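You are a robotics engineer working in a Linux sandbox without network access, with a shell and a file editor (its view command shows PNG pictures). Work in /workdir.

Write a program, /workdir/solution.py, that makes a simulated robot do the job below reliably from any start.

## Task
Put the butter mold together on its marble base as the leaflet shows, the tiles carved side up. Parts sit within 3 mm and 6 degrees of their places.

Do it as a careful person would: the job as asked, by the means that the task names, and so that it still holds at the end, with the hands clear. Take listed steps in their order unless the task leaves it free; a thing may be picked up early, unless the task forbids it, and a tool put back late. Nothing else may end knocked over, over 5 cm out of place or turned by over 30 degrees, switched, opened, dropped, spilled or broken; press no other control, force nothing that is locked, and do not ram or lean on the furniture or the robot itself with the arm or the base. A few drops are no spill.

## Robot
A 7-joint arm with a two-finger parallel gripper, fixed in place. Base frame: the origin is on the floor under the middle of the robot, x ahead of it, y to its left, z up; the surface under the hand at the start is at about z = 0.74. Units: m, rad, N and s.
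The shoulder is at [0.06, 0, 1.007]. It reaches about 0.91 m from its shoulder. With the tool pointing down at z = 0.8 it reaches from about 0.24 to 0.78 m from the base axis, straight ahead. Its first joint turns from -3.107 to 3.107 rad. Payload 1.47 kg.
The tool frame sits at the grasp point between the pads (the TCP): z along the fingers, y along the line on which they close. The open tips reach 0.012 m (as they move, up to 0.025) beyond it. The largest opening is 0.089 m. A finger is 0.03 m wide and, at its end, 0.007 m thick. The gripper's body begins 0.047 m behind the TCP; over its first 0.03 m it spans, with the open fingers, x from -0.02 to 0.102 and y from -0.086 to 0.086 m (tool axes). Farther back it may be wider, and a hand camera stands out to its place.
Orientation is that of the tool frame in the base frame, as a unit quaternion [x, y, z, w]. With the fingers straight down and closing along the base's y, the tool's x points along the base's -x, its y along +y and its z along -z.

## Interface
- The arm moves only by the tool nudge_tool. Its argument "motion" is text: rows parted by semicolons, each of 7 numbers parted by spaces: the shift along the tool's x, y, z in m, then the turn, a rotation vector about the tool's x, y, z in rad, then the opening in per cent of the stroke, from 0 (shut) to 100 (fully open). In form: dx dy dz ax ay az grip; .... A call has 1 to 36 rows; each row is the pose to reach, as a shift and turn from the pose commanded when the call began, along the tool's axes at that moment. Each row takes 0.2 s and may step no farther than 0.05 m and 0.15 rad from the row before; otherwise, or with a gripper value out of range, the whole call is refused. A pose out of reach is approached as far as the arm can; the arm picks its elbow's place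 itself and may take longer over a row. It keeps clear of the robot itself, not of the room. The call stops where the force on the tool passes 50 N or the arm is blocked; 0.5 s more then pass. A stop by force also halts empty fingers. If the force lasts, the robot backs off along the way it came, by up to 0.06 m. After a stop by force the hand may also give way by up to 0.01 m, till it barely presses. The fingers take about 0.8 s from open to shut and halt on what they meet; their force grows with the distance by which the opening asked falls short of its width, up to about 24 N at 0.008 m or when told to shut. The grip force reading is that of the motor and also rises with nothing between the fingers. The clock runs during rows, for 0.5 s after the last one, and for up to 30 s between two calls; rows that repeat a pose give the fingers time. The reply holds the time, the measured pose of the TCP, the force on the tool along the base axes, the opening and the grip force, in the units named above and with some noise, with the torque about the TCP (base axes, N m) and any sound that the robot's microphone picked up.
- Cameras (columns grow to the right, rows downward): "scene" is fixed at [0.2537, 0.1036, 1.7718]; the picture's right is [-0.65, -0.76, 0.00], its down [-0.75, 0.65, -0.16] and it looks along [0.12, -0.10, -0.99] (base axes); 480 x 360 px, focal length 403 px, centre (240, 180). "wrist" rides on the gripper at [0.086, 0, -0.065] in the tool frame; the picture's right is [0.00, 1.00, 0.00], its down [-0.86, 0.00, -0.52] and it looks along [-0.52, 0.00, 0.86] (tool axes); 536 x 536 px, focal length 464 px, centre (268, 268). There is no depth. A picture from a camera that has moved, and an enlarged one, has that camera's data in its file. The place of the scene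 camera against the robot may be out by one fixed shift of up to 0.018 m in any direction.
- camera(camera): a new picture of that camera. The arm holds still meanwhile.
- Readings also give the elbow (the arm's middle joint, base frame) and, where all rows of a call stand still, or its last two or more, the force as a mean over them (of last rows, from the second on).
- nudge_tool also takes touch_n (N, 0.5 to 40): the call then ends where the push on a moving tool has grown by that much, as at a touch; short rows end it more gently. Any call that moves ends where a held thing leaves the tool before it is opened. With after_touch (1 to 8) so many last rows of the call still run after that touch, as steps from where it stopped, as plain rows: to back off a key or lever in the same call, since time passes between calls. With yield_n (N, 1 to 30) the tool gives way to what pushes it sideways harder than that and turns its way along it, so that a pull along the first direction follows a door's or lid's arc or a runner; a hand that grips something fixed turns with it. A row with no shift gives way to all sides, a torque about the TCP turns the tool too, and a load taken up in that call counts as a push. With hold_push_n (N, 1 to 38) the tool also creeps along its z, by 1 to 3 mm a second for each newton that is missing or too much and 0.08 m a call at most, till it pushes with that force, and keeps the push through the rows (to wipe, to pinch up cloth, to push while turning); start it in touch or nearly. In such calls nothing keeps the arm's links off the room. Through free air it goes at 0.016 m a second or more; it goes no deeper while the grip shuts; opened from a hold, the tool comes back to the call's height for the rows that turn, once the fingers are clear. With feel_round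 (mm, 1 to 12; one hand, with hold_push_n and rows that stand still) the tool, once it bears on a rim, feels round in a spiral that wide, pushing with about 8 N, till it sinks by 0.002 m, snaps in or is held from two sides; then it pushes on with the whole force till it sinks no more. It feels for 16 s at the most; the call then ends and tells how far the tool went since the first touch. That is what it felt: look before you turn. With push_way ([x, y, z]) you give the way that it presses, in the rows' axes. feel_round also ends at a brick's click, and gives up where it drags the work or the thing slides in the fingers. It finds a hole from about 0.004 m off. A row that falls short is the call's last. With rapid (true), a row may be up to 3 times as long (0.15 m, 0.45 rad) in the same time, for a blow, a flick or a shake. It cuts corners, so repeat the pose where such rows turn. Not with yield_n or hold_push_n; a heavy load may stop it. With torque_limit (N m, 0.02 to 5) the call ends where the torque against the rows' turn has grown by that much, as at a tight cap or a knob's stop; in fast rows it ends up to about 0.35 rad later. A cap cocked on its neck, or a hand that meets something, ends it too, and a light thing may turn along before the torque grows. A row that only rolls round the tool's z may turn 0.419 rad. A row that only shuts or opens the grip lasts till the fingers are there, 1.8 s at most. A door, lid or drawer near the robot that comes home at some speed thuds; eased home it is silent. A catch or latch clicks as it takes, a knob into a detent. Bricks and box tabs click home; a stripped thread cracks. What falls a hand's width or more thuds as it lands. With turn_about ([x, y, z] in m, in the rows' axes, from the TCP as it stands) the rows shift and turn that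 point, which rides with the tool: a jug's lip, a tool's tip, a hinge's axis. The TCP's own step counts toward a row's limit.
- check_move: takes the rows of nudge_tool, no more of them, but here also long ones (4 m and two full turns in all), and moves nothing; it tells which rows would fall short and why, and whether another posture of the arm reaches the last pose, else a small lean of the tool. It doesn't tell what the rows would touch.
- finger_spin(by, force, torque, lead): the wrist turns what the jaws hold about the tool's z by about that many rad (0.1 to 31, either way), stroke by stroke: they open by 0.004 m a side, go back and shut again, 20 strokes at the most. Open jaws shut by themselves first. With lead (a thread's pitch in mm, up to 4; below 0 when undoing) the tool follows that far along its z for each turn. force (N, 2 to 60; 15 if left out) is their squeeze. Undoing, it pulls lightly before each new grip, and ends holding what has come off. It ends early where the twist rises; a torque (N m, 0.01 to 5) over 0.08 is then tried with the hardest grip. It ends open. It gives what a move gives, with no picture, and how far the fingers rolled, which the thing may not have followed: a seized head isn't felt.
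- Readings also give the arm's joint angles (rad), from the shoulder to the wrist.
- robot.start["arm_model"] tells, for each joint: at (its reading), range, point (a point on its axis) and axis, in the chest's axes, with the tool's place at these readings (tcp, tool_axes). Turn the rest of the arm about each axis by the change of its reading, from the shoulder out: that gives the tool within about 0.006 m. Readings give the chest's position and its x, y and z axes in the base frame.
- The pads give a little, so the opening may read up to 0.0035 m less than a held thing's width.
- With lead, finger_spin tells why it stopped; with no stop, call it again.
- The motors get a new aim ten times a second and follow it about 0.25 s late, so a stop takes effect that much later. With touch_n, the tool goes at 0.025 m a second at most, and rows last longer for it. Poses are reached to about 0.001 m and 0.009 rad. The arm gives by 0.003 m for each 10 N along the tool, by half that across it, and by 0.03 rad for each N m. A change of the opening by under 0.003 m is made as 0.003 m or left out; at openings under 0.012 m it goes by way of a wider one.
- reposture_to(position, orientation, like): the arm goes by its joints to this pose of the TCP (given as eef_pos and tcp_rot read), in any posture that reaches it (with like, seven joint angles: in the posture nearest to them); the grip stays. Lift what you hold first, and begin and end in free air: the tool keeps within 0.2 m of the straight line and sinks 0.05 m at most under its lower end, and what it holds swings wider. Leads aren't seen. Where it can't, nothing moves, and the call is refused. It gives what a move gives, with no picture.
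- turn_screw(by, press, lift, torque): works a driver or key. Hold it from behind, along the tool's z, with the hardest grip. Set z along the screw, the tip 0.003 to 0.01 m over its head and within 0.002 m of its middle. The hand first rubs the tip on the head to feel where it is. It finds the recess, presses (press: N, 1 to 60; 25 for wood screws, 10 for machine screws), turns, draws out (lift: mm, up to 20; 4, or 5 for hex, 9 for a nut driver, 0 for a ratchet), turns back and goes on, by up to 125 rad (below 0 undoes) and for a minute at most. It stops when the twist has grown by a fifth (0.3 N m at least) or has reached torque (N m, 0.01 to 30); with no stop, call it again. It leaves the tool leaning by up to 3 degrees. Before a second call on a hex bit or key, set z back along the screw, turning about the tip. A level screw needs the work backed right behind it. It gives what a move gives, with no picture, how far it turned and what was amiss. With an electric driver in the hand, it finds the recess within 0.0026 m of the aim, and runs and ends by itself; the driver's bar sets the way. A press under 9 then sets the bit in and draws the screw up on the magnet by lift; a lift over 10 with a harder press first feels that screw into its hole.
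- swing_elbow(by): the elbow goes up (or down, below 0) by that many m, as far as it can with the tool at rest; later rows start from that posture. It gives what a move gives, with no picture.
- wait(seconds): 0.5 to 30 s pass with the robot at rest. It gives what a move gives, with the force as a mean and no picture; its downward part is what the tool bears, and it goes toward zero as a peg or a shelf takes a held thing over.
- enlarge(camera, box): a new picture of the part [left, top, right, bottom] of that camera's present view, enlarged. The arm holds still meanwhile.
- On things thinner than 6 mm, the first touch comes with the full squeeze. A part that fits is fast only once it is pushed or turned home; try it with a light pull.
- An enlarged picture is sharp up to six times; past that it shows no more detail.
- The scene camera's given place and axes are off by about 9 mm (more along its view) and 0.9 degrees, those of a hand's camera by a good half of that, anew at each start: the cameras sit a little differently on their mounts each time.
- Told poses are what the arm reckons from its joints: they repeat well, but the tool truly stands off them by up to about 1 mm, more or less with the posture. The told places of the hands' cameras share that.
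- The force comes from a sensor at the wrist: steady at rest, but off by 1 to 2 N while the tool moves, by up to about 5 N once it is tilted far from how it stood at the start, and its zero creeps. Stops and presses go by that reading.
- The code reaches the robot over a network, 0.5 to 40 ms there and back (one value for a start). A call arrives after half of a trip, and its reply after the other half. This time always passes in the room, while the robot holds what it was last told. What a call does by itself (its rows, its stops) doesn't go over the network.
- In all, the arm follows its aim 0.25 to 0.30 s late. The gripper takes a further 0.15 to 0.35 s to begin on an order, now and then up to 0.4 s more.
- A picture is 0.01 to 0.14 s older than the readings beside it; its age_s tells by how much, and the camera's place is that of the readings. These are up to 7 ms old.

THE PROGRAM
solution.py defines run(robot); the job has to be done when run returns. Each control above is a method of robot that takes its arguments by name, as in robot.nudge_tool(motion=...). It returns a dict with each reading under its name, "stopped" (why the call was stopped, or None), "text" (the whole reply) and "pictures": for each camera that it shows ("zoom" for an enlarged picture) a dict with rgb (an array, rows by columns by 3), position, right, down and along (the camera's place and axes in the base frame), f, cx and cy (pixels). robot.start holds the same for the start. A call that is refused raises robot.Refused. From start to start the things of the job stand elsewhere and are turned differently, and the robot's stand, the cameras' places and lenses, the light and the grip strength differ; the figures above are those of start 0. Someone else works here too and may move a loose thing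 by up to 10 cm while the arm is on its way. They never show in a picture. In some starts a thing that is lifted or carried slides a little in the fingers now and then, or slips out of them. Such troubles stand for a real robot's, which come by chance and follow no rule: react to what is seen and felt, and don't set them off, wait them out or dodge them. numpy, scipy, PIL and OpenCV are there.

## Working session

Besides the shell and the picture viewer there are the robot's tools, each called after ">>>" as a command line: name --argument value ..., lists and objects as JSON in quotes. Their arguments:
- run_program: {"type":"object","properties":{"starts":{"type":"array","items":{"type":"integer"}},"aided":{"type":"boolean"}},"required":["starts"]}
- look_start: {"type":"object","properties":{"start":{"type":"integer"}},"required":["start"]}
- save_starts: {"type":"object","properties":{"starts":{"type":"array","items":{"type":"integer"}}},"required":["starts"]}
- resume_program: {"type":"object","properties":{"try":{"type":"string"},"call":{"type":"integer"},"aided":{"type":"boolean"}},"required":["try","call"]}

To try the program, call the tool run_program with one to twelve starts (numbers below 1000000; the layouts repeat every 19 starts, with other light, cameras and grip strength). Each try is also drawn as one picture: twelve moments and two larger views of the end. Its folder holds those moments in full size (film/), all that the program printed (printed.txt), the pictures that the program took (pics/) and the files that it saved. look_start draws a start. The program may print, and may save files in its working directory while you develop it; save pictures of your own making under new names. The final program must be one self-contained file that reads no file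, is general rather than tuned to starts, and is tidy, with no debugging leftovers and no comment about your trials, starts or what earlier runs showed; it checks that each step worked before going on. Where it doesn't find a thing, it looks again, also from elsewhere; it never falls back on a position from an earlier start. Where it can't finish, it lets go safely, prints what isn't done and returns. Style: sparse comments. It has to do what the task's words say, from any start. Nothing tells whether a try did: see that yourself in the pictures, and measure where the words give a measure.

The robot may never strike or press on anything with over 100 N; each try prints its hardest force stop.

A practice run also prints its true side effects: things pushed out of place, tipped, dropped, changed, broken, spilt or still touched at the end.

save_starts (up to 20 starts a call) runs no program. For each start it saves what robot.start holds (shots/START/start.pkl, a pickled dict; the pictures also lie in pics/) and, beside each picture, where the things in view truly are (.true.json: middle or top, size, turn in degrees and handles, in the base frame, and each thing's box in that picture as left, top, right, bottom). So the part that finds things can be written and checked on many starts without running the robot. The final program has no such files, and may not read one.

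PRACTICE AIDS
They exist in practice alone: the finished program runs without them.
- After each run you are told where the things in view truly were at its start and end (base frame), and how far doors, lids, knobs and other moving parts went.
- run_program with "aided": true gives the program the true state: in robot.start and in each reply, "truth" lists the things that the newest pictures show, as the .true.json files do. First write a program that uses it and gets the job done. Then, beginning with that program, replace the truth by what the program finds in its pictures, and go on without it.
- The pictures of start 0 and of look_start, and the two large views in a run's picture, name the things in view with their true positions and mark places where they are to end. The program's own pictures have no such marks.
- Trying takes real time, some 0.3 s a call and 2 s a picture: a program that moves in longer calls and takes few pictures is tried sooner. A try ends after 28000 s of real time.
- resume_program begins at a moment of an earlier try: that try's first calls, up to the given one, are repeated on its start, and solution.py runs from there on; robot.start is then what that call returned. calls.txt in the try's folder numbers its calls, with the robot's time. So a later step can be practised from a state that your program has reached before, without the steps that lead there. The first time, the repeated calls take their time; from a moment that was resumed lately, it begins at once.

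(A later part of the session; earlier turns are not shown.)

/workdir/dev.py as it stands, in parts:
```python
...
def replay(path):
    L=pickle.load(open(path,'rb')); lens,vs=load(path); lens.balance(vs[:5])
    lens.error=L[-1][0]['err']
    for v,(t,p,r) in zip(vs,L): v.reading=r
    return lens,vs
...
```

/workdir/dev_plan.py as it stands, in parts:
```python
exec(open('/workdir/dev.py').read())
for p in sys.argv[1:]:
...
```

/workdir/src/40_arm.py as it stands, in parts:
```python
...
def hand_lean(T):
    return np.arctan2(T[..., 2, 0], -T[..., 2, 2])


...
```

```bash
cd /workdir && cat src/35_find.py
```

```text
# ---------------------------------------------------------------- finding things

CELL = 2 * MM


class Chart:
    """What the pictures show on one level, as seen from straight above."""

    def __init__(self, views, z, middle, half, hiding=()):
        self.z, self.corner, n = z, np.asarray(middle)[:2] - half, int(2 * half / CELL)
        self.edges, self.count = np.zeros((n, n), np.complex64), np.zeros((n, n), np.float32)
        self.wood, self.light = np.ones((n, n), np.float32), np.zeros((n, n), np.float32)
        for view in views:
            K = np.array([[view.f, 0, view.middle[0]], [0, view.f, view.middle[1]], [0, 0, 1]])
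            H = K @ inv(view.T)[:3] @ [[CELL, 0, self.corner[0]], [0, CELL, self.corner[1]], [0, 0, z], [0, 0, 1]]
            blur = max(0.35 * CELL * view.f / max(view.T[2, 3] - z, 0.08) - 0.4, 0.1)
            layers = (cv2.GaussianBlur(view.image, (0, 0), blur), view.wood, view.mask(hiding))
            image, wood, seen = (cv2.warpPerspective(m, H, (n, n), flags=cv2.INTER_LINEAR | cv2.WARP_INVERSE_MAP)
                                 for m in layers)
            ahead = H[2, 0] * np.arange(n) + H[2, 1] * np.arange(n)[:, None] + H[2, 2] > 0.03
            seen = (cv2.erode(seen, np.ones((5, 5), np.uint8)) > 0) & ahead
            self.edges += edge_field(image) * seen
            self.light += image.mean(2) * seen
            self.wood = np.where(seen, np.minimum(self.wood, wood), self.wood)
            self.count += seen
        self.edges /= np.maximum(self.count, 1)
        self.light /= np.maximum(self.count, 1)
        self.wood *= self.count > 0

    def rectangles(self, size, where, wanted, wooden=True):
        """The best places (x, y, yaw) for a rectangle whose middle lies in the mask."""
        cells = np.argwhere(where)[:, ::-1]
        if not len(cells):
            return []
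        hx, hy = np.array(size) / CELL / 2
        u, v = (np.linspace(-0.85, 0.85, int(np.clip(h / 1.5, 2, 10))) * h for h in (hx, hy))
        rings = [np.array([(a, b) for a in p for b in q]) for p, q in (
            (u, (-hy, hy)), ((-hx, hx), v), (u, (-0.4 * hy, 0.4 * hy)), (u, (-hy - 2.5, hy + 2.5)), ((-hx - 2.5, hx + 2.5), v))]
        share = min(hx, hy) / (hx + hy) * 0.6 + 0.2
        n, best, yaws = len(self.wood), np.full(len(cells), -9.0), np.zeros(len(cells))
        edges, wood = self.edges.ravel(), self.wood.ravel()
        for yaw in np.linspace(0, np.pi, int(np.clip(3 * max(hx, hy), 36, 120)), endpoint=False):
            spots = [np.clip((cells @ (1, n))[:, None] + np.round(r @ rot(Z * yaw)[:2, :2].T).astype(int) @ (1, n), 0, n * n - 1)
                     for r in rings]
            along, across = ((edges[s].mean(1) * np.exp(-2j * yaw)).real for s in spots[:2])
            score = share * across - (1 - share) * along if hx >= hy else (1 - share) * across - share * along
            if wooden:
                inside, beside, beyond = (wood[s].mean(1) for s in spots[2:])
                score += inside - 0.25 * (beside + beyond)
            yaws, best = np.where(score > best, yaw, yaws), np.maximum(score, best)
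        found = []
        while len(found) < wanted and best.max() > (0.75 if wooden else 0.12):
            i = best.argmax()
            found.append((*(self.corner + cells[i] * CELL), yaws[i]))
            best[np.linalg.norm(cells - cells[i], axis=1) < max(0.6 * max(hx, hy), 6)] = -9
        return found

    def border(self, angles, inside, where):
        """The nearest long straight edge around the given points: its length, outward normal and offset."""
        cells = np.argwhere((np.abs(self.edges) > 0.08) & where)
        points, edges, lines = cells[:, ::-1] * CELL + self.corner, self.edges[tuple(cells.T)], []
        for angle in angles:
            normal = np.array([np.cos(angle), np.sin(angle), 0])
            first = (inside @ normal).max()
            weight = np.minimum(np.abs(edges), 0.25) * 2 * CELL * (np.cos(np.angle(edges) - 2 * angle) > 0.85)
            counts = np.histogram(points @ normal[:2] - first, 300, (0, 300 * CELL), weights=weight)[0]
            lines.append((np.convolve(counts, (0.5, 1, 0.5), "same"), normal, first + (np.arange(300) + 0.5) * CELL))
        lengths, normal, offsets = max(lines, key=lambda line: line[0].max())
        i = np.argmax(lengths >= 0.6 * lengths.max())
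        i += lengths[i:i + 3].argmax()
        return lengths[i], normal, offsets[i]


def seen_in(body, views, blockers=(), most=5):
    """The pictures that show most of a body."""
    corners = apply(body.T, box_corners(np.array([[body.shape.lo, body.shape.hi]]))[0])
    worth = np.array([v.shows(corners).mean() ** 2 / np.linalg.norm(v.T[:3, 3] - body.centre) ** 0.5
                      * (v.shows(corners).mean() > 0.3) for v in views])
    return [views[i] for i in np.argsort(-worth)[:most] if worth[i] > 0]


def woodiness(body, views, blockers=()):
    """How much of the body's picture is wood, and how much of its near surroundings."""
    inner, outer = [np.zeros(0)], [np.zeros(0)]
    for view in views:
        points, uv, normal = view.outline([body], blockers)
        eye = apply(inv(body.T), view.T[:3, 3])
        step = (np.linalg.norm(points - view.T[:3, 3], axis=1, keepdims=True) / view.f
                * (normal @ view.T[:3, :2].T))
        for sign in (-1, 1):
            covered = body.shape.hides(eye, eye + 2 * (apply(inv(body.T), points + 3 * sign * step) - eye))
            wood = sample(view.wood, uv + 3 * sign * normal)
            inner.append(wood[covered])
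            outer.append(wood[~covered])
    return [w.mean() if len(w) else 0.5 for w in map(np.concatenate, (inner, outer))]


def settle(body, views, blockers=(), slack=0.004, loose=False):
    """Fits a body to the pictures, at its height and tilt unless loose; returns it and how well it fits."""
    arm = max(body.shape.hi[0], 0.03)
    tilt, height = (0.15, 0.006) if loose else (0.006, 0.001)
    fit = Fit([body], views, pose(body.centre), [0.01, 0.01, height, tilt, tilt, 0.15], blockers,
              [slack, slack, 0, 0, 0, min(slack / arm, 0.25)] if slack else None, (6.0, 4.0) * loose + (3.0, 2.0, 1.4, 1.2))
    body = moved([body], fit.D)[0]
    inner, outer = woodiness(body, views, blockers)
    return body, (fit.support - 1.5 * max(0.85 - inner, 0) - 0.2 * outer) * min(fit.count / 60, 1)


def roughness(tile, view, sign, blockers):
    """How strongly the middle of a tile's upper or lower face is patterned; None where it cannot be seen."""
    u = np.linspace(-0.014, 0.014, 36)
    points = apply(tile.T, [(x, y, 0.008 + sign * 0.008) for x in u for y in u])
    seen = view.shows(points, blockers)
    if seen.mean() < 0.4 or sign * unit(view.T[:3, 3] - tile.centre) @ tile.T[:3, 2] < 0.25:
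        return None
    patch = np.log(sample(view.image, view.project(points))[:, 0] + 15).reshape(len(u), -1)
    return np.percentile(np.abs(cv2.GaussianBlur(patch, (0, 0), 0.6) - cv2.GaussianBlur(patch, (0, 0), 2.5)).ravel()[seen], 92)


def carved_side_out(tile, view, blockers):
    """The tile's pose with its z pointing out of the carved face."""
    for sign in (1, -1):
        pattern = roughness(tile, view, sign, blockers)
        if pattern is not None and (pattern > 0.055) != (sign > 0):
            return tile.T @ spun("tile", X)
    return tile.T


def find_base(views, table):
    best, top = (0.0, None), table + SLAB_TOP * MM
    for view in views:
        axis = view.T[:3, 2]
        chart = Chart([view], top, view.T[:3, 3] + axis * (top - view.T[2, 3]) / axis[2], 0.36)
        around = cv2.morphologyEx(cv2.medianBlur(chart.light, 5), cv2.MORPH_CLOSE, np.ones((35, 35), np.uint8))
        sunken = (chart.light < 0.92 * around) & (chart.light > 0.3 * around) & (chart.wood < 0.5)
        where = cv2.erode(sunken.astype(np.uint8), np.ones((11, 11), np.uint8))
        for x, y, yaw in chart.rectangles((0.136, 0.042), where, 3, wooden=False):
            base = Body("base", upright(x, y, table, yaw))
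            fit = Fit([base], [view], shifted(base.T, Z * SLAB_TOP * MM), [0.02, 0.02, 0.01, 0.015, 0.015, 0.1],
                      reach=[0.008, 0.008, 0, 0, 0, 0.06])
            T = fit.D @ base.T
            if fit.support * min(fit.count / 450, 1) > best[0]:
                best = fit.support * min(fit.count / 450, 1), Body("base", upright(T[0, 3], T[1, 3], table, heading(T)))
    return best[1] if best[0] > 0.55 else None


def find_holder(views, table, middle, half, known, least=0.4):
    chart = Chart(views, table + 0.016, middle, half, known)
    where = cv2.erode((cv2.blur(chart.wood, (25, 25)) > 0.55).astype(np.uint8), np.ones((3, 3), np.uint8))
    options = []
    for (x, y, yaw), turn in product(chart.rectangles((0.24, 0.08), where & (chart.count >= 2), 4), (0, np.pi)):
        holder = Body("holder", upright(x, y, table, yaw + turn))
        chosen = seen_in(holder, views)
        holder.T = search([holder], chosen, holder.T, [0.09, 0.008, 0, 0, 0, 0.06], known) @ holder.T
        options.append(settle(holder, seen_in(holder, views), known))
    holder, quality = max(options, key=lambda r: r[1], default=(None, 0))
    return holder if quality > least else None


def in_slot(board, holder):
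    return bool(np.all(np.abs(apply(inv(holder.T), board.centre) - (0.04, 0, 0.029)) < (0.065, 0.04, 0.004)))


def overlap(a, b):
    """Whether two bodies would reach into one another."""
    for p, q in ((a, b), (b, a)):
        points = apply(inv(q.T) @ p.T, p.shape.inner_points(2.4 * MM))[:, None]
        if ((points > q.shape.bulk[:, 0] + MM) & (points < q.shape.bulk[:, 1] - MM)).all(2).any():
            return True
    return False


def find(kind, number, views, level, middle, half, known):
    """Candidates for parts of a kind that stand upright on a level, each with how well it fits."""
    shape = SHAPES[kind]
    top = shape.bulk[shape.bulk[:, 1, 2] > shape.hi[2] - MM]
    size = (top[:, 1].max(0) - top[:, 0].min(0))[:2]
    chart = Chart(views, level + shape.hi[2] - 0.5 * MM, middle, half, [b for b in known if b.kind not in ("holder", "base")])
    core = max(int(0.5 * size.min() / CELL), 1)
    where = cv2.erode((chart.wood > 0.5).astype(np.uint8), np.ones((core, core), np.uint8))
    where &= cv2.dilate((np.abs(chart.edges) > 0.35).astype(np.uint8), np.ones((int(size.min() / CELL) + 5,) * 2, np.uint8))
    found = []
    for x, y, yaw in chart.rectangles(size, where & (chart.count >= min(2, len(views))), number + 4):
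        options = [Body(kind, upright(x, y, level, yaw + turn)) for turn in ((0, np.pi) if kind == "side" else (0,))]
        chosen = seen_in(options[0], views)
        if chosen:
            found.append(max((settle(b, chosen, known) for b in options), key=lambda r: r[1]))
    return found


@lru_cache(None)
def attitudes(kind):
    """Rotations, some 7 mm apart at the part's ends, that cover all the ways in which it can look."""
    count, seen = int(np.ceil(np.pi / 2 * SHAPES[kind].hi[0] / 0.007)), {}
    count = max(count, 6)
    for yaw, pitch, roll in product(range(4 * count), range(-count, count + 1), range(24)):
        R = rot(Z * yaw * np.pi / 2 / count) @ rot(Y * pitch * np.pi / 2 / count) @ rot(X * roll * np.pi / 12)
        if abs(R[2, 0]) * SHAPES[kind].hi[0] < 0.036:
            seen.setdefault(min(tuple(np.round(R @ S[:3, :3] * 40 + 0.123).ravel()) for S in SYMMETRIES[kind]), R)
    return list(seen.values())


class Hull:
    """The space over the table that shows as wood in every picture and that the known bodies do not fill."""

    VOXEL, PAD = 4 * MM, 30

    def __init__(self, views, floor, middle, half, known):
        self.views, self.known = views, known
        self.corner = np.r_[middle[:2] - half, floor.level - 0.5 * self.VOXEL]
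        size = (int(2 * half / self.VOXEL),) * 2 + (33,)
        cells = np.indices(size, np.int16).reshape(3, -1).T
        cells, votes = cells[floor.at(floor.off, self.points(cells)) < 0.04], 0
        for view in views:
            wood = cv2.dilate((cv2.blur(view.wood, (3, 3)) > 0.4).astype(np.uint8), disc(4))
            state = np.pad(np.where(view.mask([]), 2 * wood, 1), 1, constant_values=1)
            uv = np.clip(view.project(self.points(cells)) + 1.5, 0, view.size + 1).astype(int)
            state = state[uv[:, 1], uv[:, 0]]
            cells, votes = cells[state > 0], (votes + state // 2)[state > 0]
        cells = cells[votes >= 2]
        for body in known:
            points = apply(inv(body.T), self.points(cells))[:, None]
            cells = cells[~((points > body.shape.bulk[:, 0] + MM) & (points < body.shape.bulk[:, 1] - MM)).all(2).any(1)]
        self.filled = np.zeros(np.add(size, 2 * self.PAD), bool)
        self.filled[tuple(cells.T + self.PAD)] = True
        self.corner -= self.PAD * self.VOXEL
        self.edges = {view: self.strange_edges(view) for view in views}

    def points(self, cells):
        return cells * self.VOXEL + self.corner

    def strange_edges(self, view):
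        """The picture's edges without those of the known bodies."""
        explained = np.zeros(view.image.shape[:2], np.uint8)
        for uv, normal in zip(*view.outline(self.known)[1:]):
            ends = np.round(uv + np.outer((-2.5, 2.5), (-normal[1], normal[0]))).astype(int)
            cv2.line(explained, *map(tuple, ends.tolist()), 1, 4)
        return direction_bins(edge_field(view.image) * (1 - explained) * view.mask([]), 3)

    def placements(self, kind):
        """For each lump and attitude, the origins with which the part fits in and has most edges nearby."""
        shape, labels, strides = SHAPES[kind], label(self.filled)[0], np.array(self.filled.strides)
        probes, rim = (np.random.default_rng(0).permutation(points)[:24] for points in (shape.inner_points(3 * MM), shape.points))
        edginess = np.zeros(self.filled.shape, np.float32)
        for lump in np.flatnonzero(np.bincount(labels.ravel())[1:] > 80) + 1:
            cells = np.argwhere(labels == lump)
            views = seen_in(Body(kind, pose(self.points(cells).mean(0))), self.views, most=4)
            edginess[tuple(cells.T)] = sum(sample(self.edges[v].max(0), v.project(self.points(cells))) for v in views) / max(len(views), 2)
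            for R in attitudes(kind):
                inner, outer = (np.round((points - probes[0]) @ R.T / self.VOXEL).astype(int) @ strides for points in (probes, rim))
                index, misses = cells @ strides, 0
                for chunk in np.split(inner, (6, 12)):
                    misses = misses + (~self.filled.take(index[:, None] + chunk, mode="clip")).sum(1)
                    index, misses = index[misses < 3], misses[misses < 3]
                if len(index):
                    score = edginess.take(index[:, None] + outer, mode="clip").mean(1) - 0.02 * misses
                    best = np.transpose(np.unravel_index(index[np.argsort(-score)[:60]], self.filled.shape))
                    yield score.max(), R, self.points(best) - R @ probes[0], views

    def find(self, kind):
        """Parts of a kind in any pose, each with how well it fits."""
        ranked = []
        for _, R, origins, views in sorted(self.placements(kind), key=lambda p: -p[0])[:1500]:
            body, score = Body(kind, pose(origins[0], R)), np.zeros(len(origins))
            for view in views:
                points, _, normal = view.outline([body])
                pick = slice(None, None, len(points) // 40 + 1)
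                if len(points) >= 10:
                    uv = np.clip(view.project(origins[:, None] + points[pick] - origins[0]) + 0.5, 0, view.size - 1).astype(int)
                    score += self.edges[view][direction_of(normal[pick]), uv[..., 1], uv[..., 0]].mean(1) / max(len(views), 2)
            ranked.append((score.max(), Body(kind, pose(origins[score.argmax()], R))))
        return [settle(body, seen_in(body, self.views), self.known, 0, True) for _, body in sorted(ranked, key=lambda r: -r[0])[:40]]


class Floor:
    """The bare table around the base. Its near edge is open, a table's end may be at a wall, and whatever else
    is not bare may be something that stands up, like the leaflet."""

    def __init__(self, views, table, base, bodies):
        chart = Chart(views, table, base.centre, 0.7, bodies)
        self.corner, self.level = chart.corner, table
        edges = np.hypot(*(cv2.GaussianBlur(m.copy(), (0, 0), 1.2) for m in (chart.edges.real, chart.edges.imag)))
        covered = np.zeros(edges.shape, np.uint8)
        for corners in (c for body in bodies for c in body.corners):
            cv2.fillConvexPoly(covered, cv2.convexHull(self.cells(corners)), 1)
        rough = (edges > 0.17) | (chart.wood > 0.5) | ((chart.count == 0) & (cv2.dilate(covered, disc(12)) == 0))
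        plain = (~rough | (cv2.dilate(covered, disc(6)) > 0)).astype(np.uint8)
        labels = cv2.connectedComponents(cv2.morphologyEx(plain, cv2.MORPH_OPEN, disc(6)))[1]
        bare = np.isin(labels, labels[covered > 0]) & (labels > 0)

        inside, places = np.array([b.centre for b in bodies]), np.indices(bare.shape)[::-1].transpose(1, 2, 0) * CELL + self.corner
        _, front, edge = chart.border(bearing(base.centre) + np.radians(np.arange(120, 240, 0.5)), inside, True)
        ends = [chart.border(np.arctan2(front[1], front[0]) + np.radians(turn + np.linspace(-1, 1, 5)), inside, places @ front[:2] < edge)
                for turn in (90, -90)]
        self.walls = [(normal, offset) for length, normal, offset in ends if length > 0.25]
        self.off = np.max([places @ normal[:2] - offset for normal, offset in self.walls + [(front, edge)]], 0)
        taken = (~bare & (self.off < -0.012)).astype(np.uint8)
        _, labels, stats, _ = cv2.connectedComponentsWithStats(taken)
        taken &= (stats[labels, cv2.CC_STAT_AREA] > 100) & np.isin(labels, labels[cv2.dilate(covered, disc(22)) == 0])
        self.free = (taken == 0) & (self.off < -0.005)
        outside, inside = (cv2.distanceTransform(m, cv2.DIST_L2, 5) for m in (taken, 1 - taken))
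        self.depth = (outside - inside) * CELL

    def cells(self, points):
        return np.round((points[..., :2] - self.corner) / CELL).astype(np.int32)

    def at(self, chart, points):
        cells = np.clip(self.cells(points), 0, len(chart) - 1)
        return chart[cells[..., 1], cells[..., 0]]
```

```bash
cd /workdir && cat src/10_geom.py src/20_parts.py | cut -c1-220
```

```text
"""Assembles the butter mold: model-based vision with the wrist camera, guarded insertions."""
from functools import lru_cache
from itertools import permutations, product

import cv2
import numpy as np
from scipy.ndimage import label
from scipy.optimize import least_squares
from scipy.spatial.transform import Rotation

MM = 0.001
X, Y, Z = np.eye(3)


# ---------------------------------------------------------------- geometry

def wrap(a):
    return (a + np.pi) % (2 * np.pi) - np.pi


def rot(v):
    return cv2.Rodrigues(np.asarray(v, float))[0]


def rotvec(R):
    return Rotation.from_matrix(R).as_rotvec()


def nearest_rotation(M):
    U, _, V = np.linalg.svd(M)
    return U @ V


def pose(p=(0, 0, 0), R=None):
    T = np.eye(4)
    T[:3, 3] = p
    if R is not None:
        T[:3, :3] = R
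    return T


def upright(x, y, z, yaw=0.0):
    return pose((x, y, z), rot(Z * yaw))


def inv(T):
    return pose(-T[:3, :3].T @ T[:3, 3], T[:3, :3].T)


def apply(T, points):
    return np.asarray(points) @ T[:3, :3].T + T[:3, 3]


def twist(v):
    return pose(v[:3], rot(v[3:6]))


def untwist(T):
    return np.r_[T[:3, 3], rotvec(T[:3, :3])]


def shifted(T, d):
    return pose(T[:3, 3] + d, T[:3, :3])


def unit(v):
    return v / np.maximum(np.linalg.norm(v, axis=-1, keepdims=True), 1e-12)


def heading(T):
    return np.arctan2(T[1, 0], T[0, 0])


def box_corners(boxes):
    return boxes[:, np.array([[i, j, k] for i in (0, 1) for j in (0, 1) for k in (0, 1)]), np.arange(3)]


class Shape:
    """A rigid body, given in mm, as solid boxes and as points along the edges that show in a picture."""

    def __init__(self, step=1.7, least=1):
        self.step, self.least, self._rows, self._boxes, self._cores = step, least, [], [], []

    def edge(self, a, b, n1, n2, radius=0.0, kind=0, margin=0.8):
        a, b = np.array(a, float), np.array(b, float)
        length = np.linalg.norm(b - a)
        along = (b - a) / length
        count = max(self.least, int(length / self.step + 0.371))
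        for s in margin + (length - 2 * margin) * (np.arange(count) + 0.5) / count:
            self._rows.append(np.r_[(a + s * along) * MM, along, n1, n2, radius * MM, kind])

    def solid(self, lo, hi, rounding=0.0):
        self._boxes.append(np.array([lo, hi], float) * MM)
        self._cores.append(np.array([np.add(lo, rounding), np.subtract(hi, rounding)]) * MM)

    def box(self, lo, hi, radius=0.0):
        self.solid(lo, hi, 0.3 * radius)
        ends = np.array([np.array(lo) + radius, np.array(hi) - radius], float)
        for k in range(3):
            i, j = (k + 1) % 3, (k + 2) % 3
            for si in (0, 1):
                for sj in (0, 1):
                    a, b = ends.copy()
                    a[i] = b[i] = ends[si, i]
                    a[j] = b[j] = ends[sj, j]
                    self.edge(a, b, np.eye(3)[i] * (2 * si - 1), np.eye(3)[j] * (2 * sj - 1), radius, int(radius > 0))

    def prism(self, outline, z0, z1):
        """Edges of an upright prism whose outline runs anticlockwise."""
        pts = np.c_[outline, np.zeros(len(outline))]
        normals = [np.cross(unit(b - a), Z) for a, b in zip(pts, np.roll(pts, -1, 0))]
        for i, (a, b) in enumerate(zip(pts, np.roll(pts, -1, 0))):
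            self.edge(a + z1 * Z, b + z1 * Z, normals[i], Z)
            self.edge(a + z0 * Z, b + z0 * Z, normals[i], -Z)
            if np.cross(normals[i - 1], normals[i])[2] > 0:
                self.edge(a + z0 * Z, a + z1 * Z, normals[i - 1], normals[i])

    def rim(self, outline, z, normal=Z):
        pts = np.c_[outline, np.full(len(outline), z)]
        for a, b in zip(pts, np.roll(pts, -1, 0)):
            self.edge(a, b, normal, normal)

    def hole(self, x, y, z, radius, normal=Z):
        for a in np.arange(16) * np.pi / 8:
            c, s = np.cos(a), np.sin(a)
            self._rows.append(np.r_[np.array([x + radius * c, y + radius * s, z]) * MM, -s, c, 0, normal, normal, 0, 0])

    def pin(self, x, y, z0, z1, radius):
        self.solid((x - 0.7 * radius, y - 0.7 * radius, z0), (x + 0.7 * radius, y + 0.7 * radius, z1))
        for side in (1, -1):
            self.edge((x, y, z0), (x, y, z1), X, X, side * radius, 2)

    def done(self):
        rows = np.array(self._rows).reshape(-1, 14)
        self.points, self.along, self.n1, self.n2 = (rows[:, i:i + 3] for i in (0, 3, 6, 9))
        self.radius, self.kind = rows[:, 12], rows[:, 13]
        self.boxes, self.cores = np.array(self._boxes), np.array(self._cores)
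        self.lo, self.hi = self.boxes[:, 0].min(0), self.boxes[:, 1].max(0)
        self.bulk = self.boxes[np.prod(self.boxes[:, 1] - self.boxes[:, 0], axis=1) > 1e-6]
        return self

    def inner_points(self, depth):
        """Points spread through the body, but for its pins, that deep under its surface."""
        rows = ([np.linspace(a + depth, b - depth, int((b - a) / 0.018) + 2) for a, b in zip(*box)] for box in self.bulk)
        return np.array([point for row in rows for point in product(*row)])

    def contour(self, eye):
        """Edge points and their directions as seen from a point in the body's own frame."""
        ray = unit(eye - self.points)
        f1, f2 = (ray * self.n1).sum(1), (ray * self.n2).sum(1)
        out = unit(np.cross(self.along, ray))
        out *= np.where((self.kind == 1) & ((out * (self.n1 + self.n2)).sum(1) < 0), -1, 1)[:, None]
        crease = (self.kind == 1) & (np.minimum(f1, f2) > 0.15) & (self.radius < 1.1 * MM)
        out[crease] = unit(self.n1 + self.n2)[crease]
        keep = np.select([self.kind == 0, self.kind == 1], [np.maximum(f1, f2) > 0.05, crease | (f1 * f2 < 0)], True)
        keep &= np.abs((ray * self.along).sum(1)) < 0.97
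        return (self.points + out * self.radius[:, None])[keep], self.along[keep]

    def hides(self, eye, points, grow=0.0):
        """Which of the points lie behind this body, all in the body's own frame."""
        d = points - eye
        d = np.where(np.abs(d) < 1e-9, 1e-9, d)[:, None]
        boxes = self.boxes if grow > 0 else self.cores
        t0, t1 = (boxes[:, 0] - grow - eye) / d, (boxes[:, 1] + grow - eye) / d
        near, far = np.minimum(t0, t1).max(2), np.maximum(t0, t1).min(2)
        return ((near < far) & (far > 0) & (near < 1 - 4 * max(grow, 0) / np.linalg.norm(d, axis=2))).any(1)


def rectangle(x, y, hx, hy):
    return [(x - hx, y - hy), (x + hx, y - hy), (x + hx, y + hy), (x - hx, y + hy)]


# ---------------------------------------------------------------- the kit (mm; origin under the middle)

SLAB_TOP, RECESS_DEPTH, PITCH, PIN_X, PIN_Y, END_X, WALL = 22.0, 3.0, 47.0, 89.0, 27.5, 72.5, 48.0


def base_shape():
    s = Shape(2.5)
    s.solid((-120, -60, 0), (120, 60, SLAB_TOP - RECESS_DEPTH))
    s.rim(rectangle(0, 0, 120, 60), SLAB_TOP)
    for i in (-1, 0, 1):
        s.rim(rectangle(i * PITCH, 0, 21, 21), SLAB_TOP)
    for i in (-1, 1):
        s.solid((-120, min(21 * i, 60 * i), 0), (120, max(21 * i, 60 * i), SLAB_TOP))
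        s.solid((min(68 * i, 120 * i), -60, 0), (max(68 * i, 120 * i), 60, SLAB_TOP))
        for j in (-1, 1):
            s.pin(i * PIN_X, j * PIN_Y, SLAB_TOP, SLAB_TOP + 11, 2.75)
            s.solid((i * PIN_X - 1.5, j * PIN_Y - 1.5, SLAB_TOP), (i * PIN_X + 1.5, j * PIN_Y + 1.5, SLAB_TOP + 14))
    return s.done()


def side_shape():
    """The grooves face -y."""
    s = Shape()
    grooves = [(-END_X, 4.95), (-PITCH / 2, 2.9), (PITCH / 2, 2.9), (END_X, 4.95)]
    outline = [(-99, -6.5)]
    for x, half in grooves:
        outline += [(x - half, -6.5), (x - half, -2.7), (x + half, -2.7), (x + half, -6.5)]
    s.prism(outline + [(99, -6.5), (99, 6.5), (-99, 6.5)], 0, WALL)
    s.solid((-99, -2.7, 0), (99, 6.5, WALL))
    cuts = [-99] + [x + k * half for x, half in grooves for k in (-1, 1)] + [99]
    for x0, x1 in zip(cuts[::2], cuts[1::2]):
        s.solid((x0, -6.5, 0), (x1, 6.5, WALL))
    for i in (-1, 1):
        s.hole(i * PIN_X, 0, WALL, 3.15)
        s.hole(i * PIN_X, 0, 0, 3.15, -Z)
    return s.done()


def block_shape(x, y, z, radius):
    s = Shape(1.4, 14)
    s.box((-x / 2, -y / 2, 0), (x / 2, y / 2, z), radius)
    return s.done()


def clamp_shape():
    s = Shape(1.4, 12)
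    s.box((-34, -6, 18), (34, 6, 30), 1.9)
    for i in (-1, 1):
        s.pin(i * PIN_Y, 0, 2, 18, 2.8)
        s.solid((i * PIN_Y - 1.5, -1.5, 0), (i * PIN_Y + 1.5, 1.5, 2))
    return s.done()


def presser_shape():
    s = Shape()
    for i in (-1, 0, 1):
        s.box((i * PITCH - 20.3, -20.3, 0), (i * PITCH + 20.3, 20.3, 40), 1.5)
    s.box((-70, -11, 40), (70, 11, 58), 4.0)
    return s.done()


def holder_shape():
    s = Shape(3.0)
    s.solid((-120, -40, 0), (120, 40, 5))
    cuts = [-120] + [x + k * half for x, half in ((-20, 3.25), (20, 3.25), (60, 5.3), (100, 5.3)) for k in (-1, 1)] + [120]
    for x0, x1 in zip(cuts[::2], cuts[1::2]):
        s.solid((x0, -40, 0), (x1, 40, 16))
        s.rim(rectangle((x0 + x1) / 2, 0, (x1 - x0) / 2, 40), 16)
    for x, y in product((-100, -60), (-PIN_Y, PIN_Y)):
        s.hole(x, y, 16, 3.9)
    return s.done()


SHAPES = {
    "base": base_shape(),
    "holder": holder_shape(),
    "tile": block_shape(40.8, 40.8, 16, 1.0),
    "side": side_shape(),
    "end": block_shape(48.6, 9, 48, 0.8),
    "divider": block_shape(48.6, 5, 48, 0.6),
    "clamp": clamp_shape(),
    "presser": presser_shape(),
}


def spun(kind, axis, angle=np.pi):
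    middle = Z * SHAPES[kind].hi[2] / 2
    return pose(middle) @ pose(R=rot(axis * angle)) @ pose(-middle)


SYMMETRIES = {
    "tile": [spun("tile", Z, k * np.pi / 2) for k in range(4)],
    "side": [np.eye(4), spun("side", Y)],
    "end": [np.eye(4)] + [spun("end", axis) for axis in (X, Y, Z)],
    "divider": [np.eye(4)] + [spun("divider", axis) for axis in (X, Y, Z)],
    "clamp": [np.eye(4), spun("clamp", Z)],
    "presser": [np.eye(4), spun("presser", Z)],
}

# The leaflet's steps: each kind's seats (x, y, z over the slab, turn) and how far a part slides in.
STEPS = {
    "tile": ([(i * PITCH, 0, -RECESS_DEPTH, 0) for i in (-1, 0, 1)], RECESS_DEPTH),
    "side": ([(0, PIN_Y, 0, 0), (0, -PIN_Y, 0, np.pi)], 14.0),
    "end": ([(i * END_X, 0, 0, np.pi / 2) for i in (-1, 1)], WALL),
    "divider": ([(i * PITCH / 2, 0, 0, np.pi / 2) for i in (-1, 1)], WALL),
    "clamp": ([(i * PIN_X, 0, WALL - 18, np.pi / 2) for i in (-1, 1)], 18.0),
    "presser": ([(0, 0, 16 - RECESS_DEPTH, 0)], WALL - 16 + RECESS_DEPTH),
}


def seat_on_base(kind, index):
    x, y, z, turn = STEPS[kind][0][index]
    return upright(x * MM, y * MM, (z + SLAB_TOP) * MM, turn)


# Ways in which a part can lie, by the body axis that points up.
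UP = {"+z": np.eye(3), "-z": rot(X * np.pi), "+y": rot(X * np.pi / 2), "-y": rot(-X * np.pi / 2),
      "+x": rot(-Y * np.pi / 2), "-x": rot(Y * np.pi / 2)}


def up_side(T):
    return max(UP, key=lambda up: UP[up][2] @ T[2, :3])


def lying(kind, up):
    """The pose of a part that lies on the level z = 0 with its middle over the origin."""
    corners = box_corners(SHAPES[kind].boxes).reshape(-1, 3) @ UP[up].T
    lo, hi = corners.min(0), corners.max(0)
    return pose((-(lo[0] + hi[0]) / 2, -(lo[1] + hi[1]) / 2, -lo[2]), UP[up])


def at_rest(body, level):
    """The nearest pose in which a body lies squarely on a level."""
    rest = lying(body.kind, up_side(body.T))
    turn = body.T[:3, :3] @ rest[:3, :3].T
    return upright(*body.centre[:2], level, np.arctan2(turn[1, 0] - turn[0, 1], turn[0, 0] + turn[1, 1])) @ rest


def tip_reach(opening):
    return np.interp(opening / MM, [0, 13, 30.7, 40.8, 48.8, 57.9, 70.7, 88.8],
                     [24.5, 25.5, 25.3, 24.4, 23.2, 21.7, 18.6, 12.5]) * MM


def hand_shape(opening):
    """The gripper in the tool frame; its first six boxes are the fingers."""
    s, half, tip = Shape(), opening / MM / 2, tip_reach(opening) / MM
    for x, thick, z0, z1 in ((15, 7.5, tip - 17, tip), (16, 14, tip - 38, tip - 17), (16, 24, tip - 58, tip - 38)):
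        s.solid((-x, half, z0), (x, half + thick, z1))
        s.solid((-x, -half - thick, z0), (x, -half, z1))
    span = np.interp(half, [10, 27.5, 44.5], [60, 74, 86])
    s.solid((-12, -span, -90), (12, span, tip - 58))
    s.solid((-26, -50, -85), (26, 50, -47))
    s.solid((-54, -54, -170), (46, 54, -85))
    s.solid((70, -18, -110), (114, 18, -62))
    s.solid((-42, -42, -300), (42, 42, -170))
    return s.done()


class Body:
    def __init__(self, kind, T, shape=None):
        self.kind, self.shape, self.T, self.seat = kind, shape or SHAPES[kind], T, None

    @property
    def centre(self):
        return apply(self.T, (self.shape.lo + self.shape.hi) / 2)

    @property
    def corners(self):
        return apply(self.T, box_corners(self.shape.boxes))

    def slices(self):
        """The corners of its boxes, those of a tilted body cut into steps."""
        if np.abs(self.T[2, :3]).max() > 0.998:
            return self.corners
        cuts = [np.linspace(lo, hi, 5).T for lo, hi in self.shape.boxes]
        cells = [[c[range(3), i], c[range(3), np.add(i, 1)]] for c in cuts for i in product(range(4), repeat=3)]
        return apply(self.T, box_corners(np.array(cells)))
```

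```bash
cd /workdir && cat src/30_vision.py | cut -c1-220; sed -n '/^\[104\]/,/^\[110\]/p' runs/018_start44/notes.txt | cut -c1-200
```

```text
# ---------------------------------------------------------------- pictures and edge fitting

def sample(image, uv):
    uv = np.asarray(uv, np.float32)
    flat = uv.reshape(1, -1, 2)
    parts = [cv2.remap(image, flat[:, i:i + 30000], None, cv2.INTER_LINEAR, borderMode=cv2.BORDER_REPLICATE)[0]
             for i in range(0, flat.shape[1], 30000)]
    return np.concatenate(parts or [np.zeros(0)]).reshape(uv.shape[:-1] + image.shape[2:])


def disc(radius):
    return cv2.getStructuringElement(cv2.MORPH_ELLIPSE, (2 * radius + 1,) * 2)


def edge_field(image):
    """Edge strength from 0 to 1, with twice the angle of the edge's normal as its phase."""
    gx, gy = (cv2.Sobel(image, cv2.CV_32F, i, 1 - i, scale=0.25) for i in (1, 0))
    field = (gx * gx - gy * gy).sum(2) + 2j * (gx * gy).sum(2)
    size = np.abs(field) + 1e-6
    return (field / size * np.tanh(np.sqrt(size) / (image.mean(2) + 20) / 0.15)).astype(np.complex64)


def direction_bins(field, slack):
    """Edge strength in eight directions, widened by some pixels."""
    size = np.abs(field) + 1e-6
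    layers = (size * np.maximum((field * np.exp(-0.25j * np.pi * k)).real / size, 0) ** 3 for k in range(8))
    return np.array([cv2.GaussianBlur(cv2.dilate(m.astype(np.float32), disc(slack)), (0, 0), 1.0) for m in layers])


def direction_of(normal):
    return np.round(np.arctan2(normal[:, 1], normal[:, 0]) * 8 / np.pi).astype(int) % 8


class Lens:
    """What is learnt about the wrist camera: its place on the tool, its error, the table's colour."""

    def __init__(self):
        self.mount, self.error, self.white = np.eye(4), np.eye(4), np.zeros(2)
        self._mounts = []

    def note(self, mount):
        self._mounts.append(mount)
        mean = np.mean(self._mounts, 0)
        self.mount = pose(mean[:3, 3], nearest_rotation(mean[:3, :3]))

    def balance(self, views):
        chroma = np.concatenate([v.chroma[::6, ::6].reshape(-1, 2) for v in views])
        light = np.concatenate([v.image[::6, ::6].max(2).ravel() for v in views])
        usable = light < 250
        self.white = np.median(chroma[usable & (light > np.median(light[usable]))], 0)


class View:
    def __init__(self, picture, lens, opening):
        self.lens, self.f = lens, picture["f"]
        self.middle = np.array([picture["cx"], picture["cy"]]) - 0.5
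        axes = np.stack([picture["right"], picture["down"], picture["along"]], 1)
        self.told = pose(picture["position"], nearest_rotation(axes))
        self.image = cv2.GaussianBlur(np.asarray(picture["rgb"], np.float32), (0, 0), 0.7)
        self.chroma = -np.diff(np.log(cv2.GaussianBlur(self.image, (0, 0), 0.7) + 3), axis=2)
        self.size = np.array(self.image.shape[1::-1])
        self.hand_shape = hand_shape(opening)
        self.hand_shape.boxes = self.hand_shape.boxes[:6]
        self._bins = {}

    @property
    def T(self):
        return self.told @ self.lens.error

    @property
    def tool(self):
        return self.told @ inv(self.lens.mount)

    @property
    def fingers(self):
        return Body("hand", self.tool, self.hand_shape)

    @property
    def wood(self):
        a, b = np.moveaxis(self.chroma - self.lens.white, 2, 0)
        return np.clip((np.minimum(a + b, 3 * a) - 0.2) / 0.2, 0, 1).astype(np.float32)

    def project(self, points):
        P = apply(inv(self.T), points)
        return P[..., :2] / np.maximum(P[..., 2:], 1e-3) * self.f + self.middle

    def shows(self, points, blockers=(), border=4):
        uv, eye = self.project(points), self.T[:3, 3]
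        seen = ((uv > border) & (uv < self.size - 1 - border)).all(1)
        for body, grow in [(b, 0.4 * MM) for b in blockers] + [(self.fingers, 1.5 * MM)]:
            back = inv(body.T)
            seen[seen] = ~body.shape.hides(apply(back, eye), apply(back, points[seen]), grow)
        return seen

    def mask(self, bodies):
        """1 where neither the fingers nor these bodies cover the picture."""
        free = np.ones(self.image.shape[:2], np.uint8)
        for body in list(bodies) + [self.fingers]:
            for corners in apply(body.T, box_corners(body.shape.boxes + [[-2 * MM], [2 * MM]])):
                uv = np.clip(self.project(corners), -4000, 4000)
                cv2.fillConvexPoly(free, cv2.convexHull(uv.astype(np.int32)), 0)
        return free

    def bins(self, slack):
        if slack not in self._bins:
            self._bins[slack] = direction_bins(edge_field(self.image), slack)
        return self._bins[slack]

    def outline(self, bodies, blockers=()):
        """Visible edge points of the bodies, their pixels and the edges' normals in the picture."""
        points, along = [], []
        for body in bodies:
            eye = apply(inv(body.T), self.T[:3, 3])
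            P, D = body.shape.contour(eye)
            keep = ~body.shape.hides(eye, P, -0.15 * MM)
            P, D = apply(body.T, P[keep]), D[keep] @ body.T[:3, :3].T
            keep = self.shows(P, [b for b in list(bodies) + list(blockers) if b is not body])
            points.append(P[keep])
            along.append(D[keep])
        points, along = np.concatenate(points), np.concatenate(along)
        uv = self.project(points)
        tangent = unit(self.project(points + 1e-4 * along) - uv)
        return points, uv, np.c_[-tangent[:, 1], tangent[:, 0]]

    def match(self, uv, normal, spread):
        """Offsets in pixels to the likeliest edge along each normal, and whether there is one."""
        steps = np.arange(-np.ceil(2 * spread + 1), np.ceil(2 * spread + 1) + 0.1, 0.5)
        line = uv[:, None] + normal[:, None] * steps[None, :, None]
        across = np.c_[-normal[:, 1], normal[:, 0]][:, None]
        profile = sum(sample(self.image, line + s * across) for s in (-1.5, 0, 1.5)) / 3
        slope = np.linalg.norm(profile[:, 2:] - profile[:, :-2], axis=2)
        left, mid, right, steps = slope[:, :-2], slope[:, 1:-1], slope[:, 2:], steps[2:-2]
        contrast = mid / (profile[:, 2:-2].mean(2) + 20)
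        peak = (mid >= right) & (mid > left) & (contrast > 0.035)
        merit = peak * np.minimum(contrast, 0.2) * np.exp(-(steps / spread) ** 2 / 2)
        best = np.arange(len(uv)), merit.argmax(1)
        a, b, c = left[best], mid[best], right[best]
        return steps[best[1]] + 0.25 * (a - c) / np.minimum(a - 2 * b + c, -1e-9), merit[best] > 0.003

    def jacobian(self, points, normal, frame):
        """How far the edge points move along their normals for a small twist in the frame."""
        P = apply(inv(self.T), points)
        g = np.c_[normal, -(normal * P[:, :2]).sum(1) / P[:, 2]] * self.f / P[:, 2:]
        g = g @ self.T[:3, :3].T @ frame[:3, :3]
        return np.c_[g, np.cross(apply(inv(frame), points), g)]


def moved(bodies, D):
    return [Body(b.kind, D @ b.T, b.shape) for b in bodies]


def search(bodies, views, frame, reach, blockers=(), slack=2):
    """The twist in the frame, on a grid within reach, that best lays the bodies' edges on the pictures'."""
    sets = []
    for view in views:
        points, _, normal = view.outline(bodies, blockers)
        if len(points) >= 10:
            pick = np.linspace(0, len(points) - 1, min(len(points), 160)).astype(int)
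            sets.append((view, points[pick], normal[pick]))
    if not sets:
        return np.eye(4)
    rate = np.max([np.percentile(np.abs(v.jacobian(P, n, frame)), 85, axis=0) for v, P, n in sets], 0)
    counts = np.ceil(np.array(reach) * rate / (slack + 1.5)).astype(int)
    while np.prod(2 * counts + 1.0) > 25000:
        counts[counts.argmax()] -= 1
    grid = np.stack(np.meshgrid(*[np.linspace(-r, r, 2 * c + 1) if c else [0.0] for r, c in zip(reach, counts)]), -1)
    grid = grid.reshape(-1, 6)
    turns = Rotation.from_rotvec(grid[:, 3:]).as_matrix().astype(np.float32)
    score = np.zeros(len(grid))
    for view, points, normal in sets:
        C = (inv(view.T) @ frame).astype(np.float32)
        P = apply(inv(frame), points).astype(np.float32) @ (C[:3, :3] @ turns).transpose(0, 2, 1)
        P += apply(C, grid[:, :3]).astype(np.float32)[:, None]
        uv = np.clip(P[..., :2] / P[..., 2:] * view.f + view.middle + 0.5, 0, view.size - 1).astype(int)
        score += view.bins(slack)[direction_of(normal), uv[..., 1], uv[..., 0]].sum(1)
    score *= 1 - 0.04 * np.linalg.norm(grid / np.maximum(reach, 1e-9), axis=1)
    return frame @ twist(grid[score.argmax()]) @ inv(frame)


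class Fit:
    """Moves the bodies as one until their edges lie on those in the pictures.

    sigma is the uncertainty of their pose as a twist in the frame; D is the move found, support the share of
    their visible edge points that then lie on an edge, count the number of those points; cross_support counts
    only the edges that run across the picture.
    """

    def __init__(self, bodies, views, frame, sigma, blockers=(), reach=None, spreads=(3.0, 2.0, 1.4, 1.2)):
        D = np.eye(4) if reach is None else search(bodies, views, frame, reach, blockers)
        prior = np.diag(1 / np.square(sigma))
        for spread in spreads + (None,):
            H, b, hits = np.zeros((6, 6)), np.zeros(6), [np.zeros((0, 2), bool)]
            for view in views:
                points, uv, normal = view.outline(moved(bodies, D), blockers)
                if len(points) < 10:
                    continue
                offset, found = view.match(uv, normal, spread or 1.0)
                hits.append(np.c_[found & (np.abs(offset) < 0.9), np.abs(normal[:, 1]) > 0.9])
                J = view.jacobian(points, normal, frame)
                weight = found / (1 + (offset / (0.35 * (spread or 1.0))) ** 2) * min(1, 300 / len(points)) / 2
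                H += J.T @ (J * weight[:, None])
                b += J.T @ (weight * np.where(found, offset, 0))
            if spread:
                step = np.linalg.solve(H + prior, b - prior @ untwist(inv(frame) @ D @ frame))
                D = frame @ twist(step) @ inv(frame) @ D
        hits, across = np.concatenate(hits).T
        self.D, self.information, self.count = D, H, len(hits)
        self.support, self.cross_support = hits.sum() / max(len(hits), 1), hits[across].sum() / (across.sum() + 4)
        self.twist = untwist(inv(frame) @ D @ frame)


def calibrate(lens, base, views):
    """Solves for the camera's error and the base's pose from pictures of the base."""
    for reach in ([0.012, 0.012, 0, 0, 0, 0.03], None):
        seen = []
        for view in views:
            frame = shifted(base.T, Z * SLAB_TOP * MM)
            fit = Fit([base], [view], frame, [0.02, 0.02, 0.01, 0.03, 0.03, 0.05], reach=reach)
            if fit.support > 0.45 and fit.count > 200:
                cover = np.linalg.inv(fit.information + np.eye(6)) + np.diag([0.3 * MM] * 3 + [0.0012] * 3) ** 2
                seen.append((view, inv(view.T) @ fit.D @ frame, np.linalg.cholesky(np.linalg.inv(cover)).T))
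        if len(seen) < 4:
            return False

        def misfit(x):
            rows = [W @ untwist(inv(frame @ twist(x[6:])) @ v.told @ twist(x[:6]) @ T) for v, T, W in seen]
            level = (frame @ twist(x[6:]))[2, :2] / 0.002
            return np.r_[np.concatenate(rows), x[:3] / 0.006, x[3:6] / 0.012, level]

        x = least_squares(misfit, np.r_[untwist(lens.error), np.zeros(6)], loss="soft_l1", x_scale=MM).x
        lens.error, top = twist(x[:6]), frame @ twist(x[6:])
        base.T = upright(*top[:3, 3] - Z * SLAB_TOP * MM, heading(top))
    return True
[104]   found presser [ 330.4 -491.2  760.2] up [-0.  1. -0.] 0.89
[104] presser [ 330.4 -491.2  760.2] seat None cost 8.9 lean -30 > 60 +y +x w58 t 665.4
[105]   seen [-0.9  0.1 -0.3 -3.1  1.9 -0.6] 0.93
[105]   approach stopped [-0.4 -0.1  0. ] [-1.3 44.2 93.6]
[105]   hunt presser 0 [ 0.3 -0.5  0.8]
[107]   elbow -0.79 [-1.1 -0.4 -0.   2.7 -0.   0.1  0. ]
[108]   elbow -1.59 [-1.4 -0.5 -0.   2.8  1.7  0.7 -2.2]
[109]   found presser [ 330.5 -491.3  760.2] up [-0.  1. -0.] 0.92
[109] presser [ 330.5 -491.3  760.2] seat None cost 9.1 lean -30 > 60 +y +x w58 t 718.6
[109]   elbow 1.24 [-1.2 -0.1  0.   2.4  0.8  0.7  1.5]
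[110]   seen [-0.3  0.1 -0.3 -2.1  1.  -0.9] 0.95
```

```bash
cd /workdir && cat src/expbase.py | head -50; grep -n camera runs/018_start44/calls.txt | sed -n '105,107p'; awk '$1>=275 && $1<=290' runs/018_start44/calls.txt
```

```text
import numpy as np, time, os, pickle
from scipy.spatial.transform import Rotation as Rot
np.set_printoptions(precision=2,suppress=True,linewidth=200)
SH=np.array([0.06,0.0])
def wrap(a): return (a+np.pi)%(2*np.pi)-np.pi
def down(yaw):
    c,s=np.cos(yaw),np.sin(yaw)
    return np.array([[c,s,0],[s,-c,0],[0,0,-1.]])
def yaw_of(R): return np.arctan2(R[1,0]+R[0,1],R[0,0]-R[1,1])
def az(p): return np.arctan2(p[1]-SH[1],p[0]-SH[0])
class A:
    def __init__(s,robot):
        s.robot=robot; s.r=robot.start; s.p=np.array(s.r['eef_pos']); s.R=Rot.from_quat(s.r['tcp_rot']).as_matrix(); s.g=100; s.log=[]
    def rows(s,path,**kw):
        while path:
            part,path=path[:36],path[36:]
            t=';'.join('%.6f %.6f %.6f %.6f %.6f %.6f %.1f'%(*(s.R.T@(p-s.p)),*Rot.from_matrix(s.R.T@R).as_rotvec(),s.g) for p,R in part)
            s.r=s.robot.nudge_tool(motion=t,**kw); s.p,s.R=part[-1]
            if s.r['stopped']: print('stopped',s.r['stopped']); s.p=np.array(s.r['eef_pos']); s.R=Rot.from_quat(s.r['tcp_rot']).as_matrix(); break
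        return s.r
    def go(s,p,R,**kw):
        p=np.array(p,float)
        y0=yaw_of(s.R); y1=yaw_of(R)
        q7=s.r['joint angles'][6]
        f0=wrap(y0-az(s.p)+q7)-q7; f1=wrap(y1-az(p))
        ya,yb=az(s.p)+f0,az(p)+f1
        ta=Rot.from_matrix(down(y0).T@s.R).as_rotvec(); tb=Rot.from_matrix(down(y1).T@R).as_rotvec()
        n=int(max(np.linalg.norm(p-s.p)/0.04,(abs(yb-ya)+np.linalg.norm(tb-ta))/0.14))+1
        return s.rows([(s.p+(p-s.p)*u,down(ya+(yb-ya)*u)@Rot.from_rotvec(ta+(tb-ta)*u).as_matrix()) for u in np.arange(1,n+1)/n],**kw)
    def pic(s,tag,box=None):
        c=(s.robot.camera(camera='wrist')['pictures']['wrist'] if box is None else s.robot.enlarge(camera='wrist',box=box)['pictures']['zoom'])
        s.log.append((tag,c,{k:v for k,v in s.r.items() if k not in('pictures','text')}))
        return c
    def look(s,c,yaw,dist,pitch=0):
        R=down(yaw)@Rot.from_rotvec([0,pitch,0]).as_matrix()
        p=np.array(c)-R@(np.array([-0.517,0,0.856])*dist+np.array([0.086,0,-0.065]))
        if np.linalg.norm(p-s.p)>0.15: s.go([*s.p[:2],max(s.p[2],0.88)],s.R); s.go([*p[:2],max(p[2],0.88)],R)
        return s.go(p,R)
313:313 665.5 s camera
315:315 692.5 s camera
320:320 702.0 s camera
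275 589.7 s camera
276 591.0 s nudge_tool
277 591.0 s camera
278 594.5 s nudge_tool
279 595.7 s nudge_tool
280 597.3 s nudge_tool
281 597.3 s camera
282 602.3 s nudge_tool
283 602.3 s camera
284 609.8 s nudge_tool
285 611.5 s nudge_tool
286 611.5 s camera
287 619.3 s nudge_tool
288 620.2 s nudge_tool
289 622.1 s reposture_to
290 623.2 s nudge_tool
```

```bash
cd /workdir && cat > /tmp/a1.py <<'E'
exec(open('/workdir/dev.py').read())
lens,vs=replay('runs/018_start44/log.pkl')
for i in (105,110,115,130):
    r=vs[i].reading; print(i,r['eef_pos'],r['joint angles'],r['force'],r['stopped'],np.degrees(hand_lean(vs[i].tool)))
lens,vs=replay('runs/018_start48/log.pkl')
for i in (131,136,141):
    r=vs[i].reading; print(i,r['eef_pos'],r['joint angles'],r['force'],r['stopped'],np.degrees(hand_lean(vs[i].tool)))
lens,vs=replay('runs/018_start40/log.pkl')
for i in (118,134):
    r=vs[i].reading; print(i,r['eef_pos'],r['joint angles'],r['force'],r['stopped'],np.degrees(hand_lean(vs[i].tool)))
E
python3 /tmp/a1.py
```

```text
105 [0.3153, -0.4167, 0.864] [-0.817, 0.105, -0.33, 2.332, 0.911, 0.621, 1.382] [-0.1, -0.1, 0.4] None -30.151550647040008
110 [0.3, -0.4175, 0.8636] [-1.171, 0.082, -0.003, 2.354, 0.864, 0.611, 1.382] [-0.1, -0.3, -0.1] None -30.02289088684966
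115 [0.3314, -0.417, 0.8637] [-1.15, 0.117, 0.045, 2.318, 0.871, 0.576, 1.435] [-0.3, -0.2, 0.0] None -30.237963212762672
130 [0.3189, -0.4156, 0.8625] [-1.203, 0.126, 0.127, 2.265, 0.344, 0.627, 1.913] [-0.5, -0.2, -0.7] None -15.037741702000622
131 [0.4915, 0.1649, 0.8735] [2.862, -1.354, -2.262, 0.86, -3.079, -1.642, 1.127] [-0.7, 0.7, 0.6] None 60.182555983741274
136 [0.4576, 0.1766, 0.8743] [2.889, -1.293, -2.299, 0.997, -3.081, -1.648, 1.047] [-1.0, 0.3, 0.5] None 59.906723301288864
141 [0.4571, 0.1766, 0.8744] [2.89, -1.295, -2.299, 0.993, -3.079, -1.651, 1.049] [-0.7, 0.1, 0.5] None 59.96258030433161
118 [0.5469, 0.2974, 0.8952] [0.597, 1.169, 0.154, 0.435, 2.831, -1.508, -1.759] [-1.1, -0.1, 0.2] None 9.897071853409335
134 [0.4167, 0.4671, 0.8827] [0.881, 1.21, 0.414, 0.4, 2.691, -1.461, -2.564] [-1.2, -0.3, 0.1] None 6.986062369248968
```

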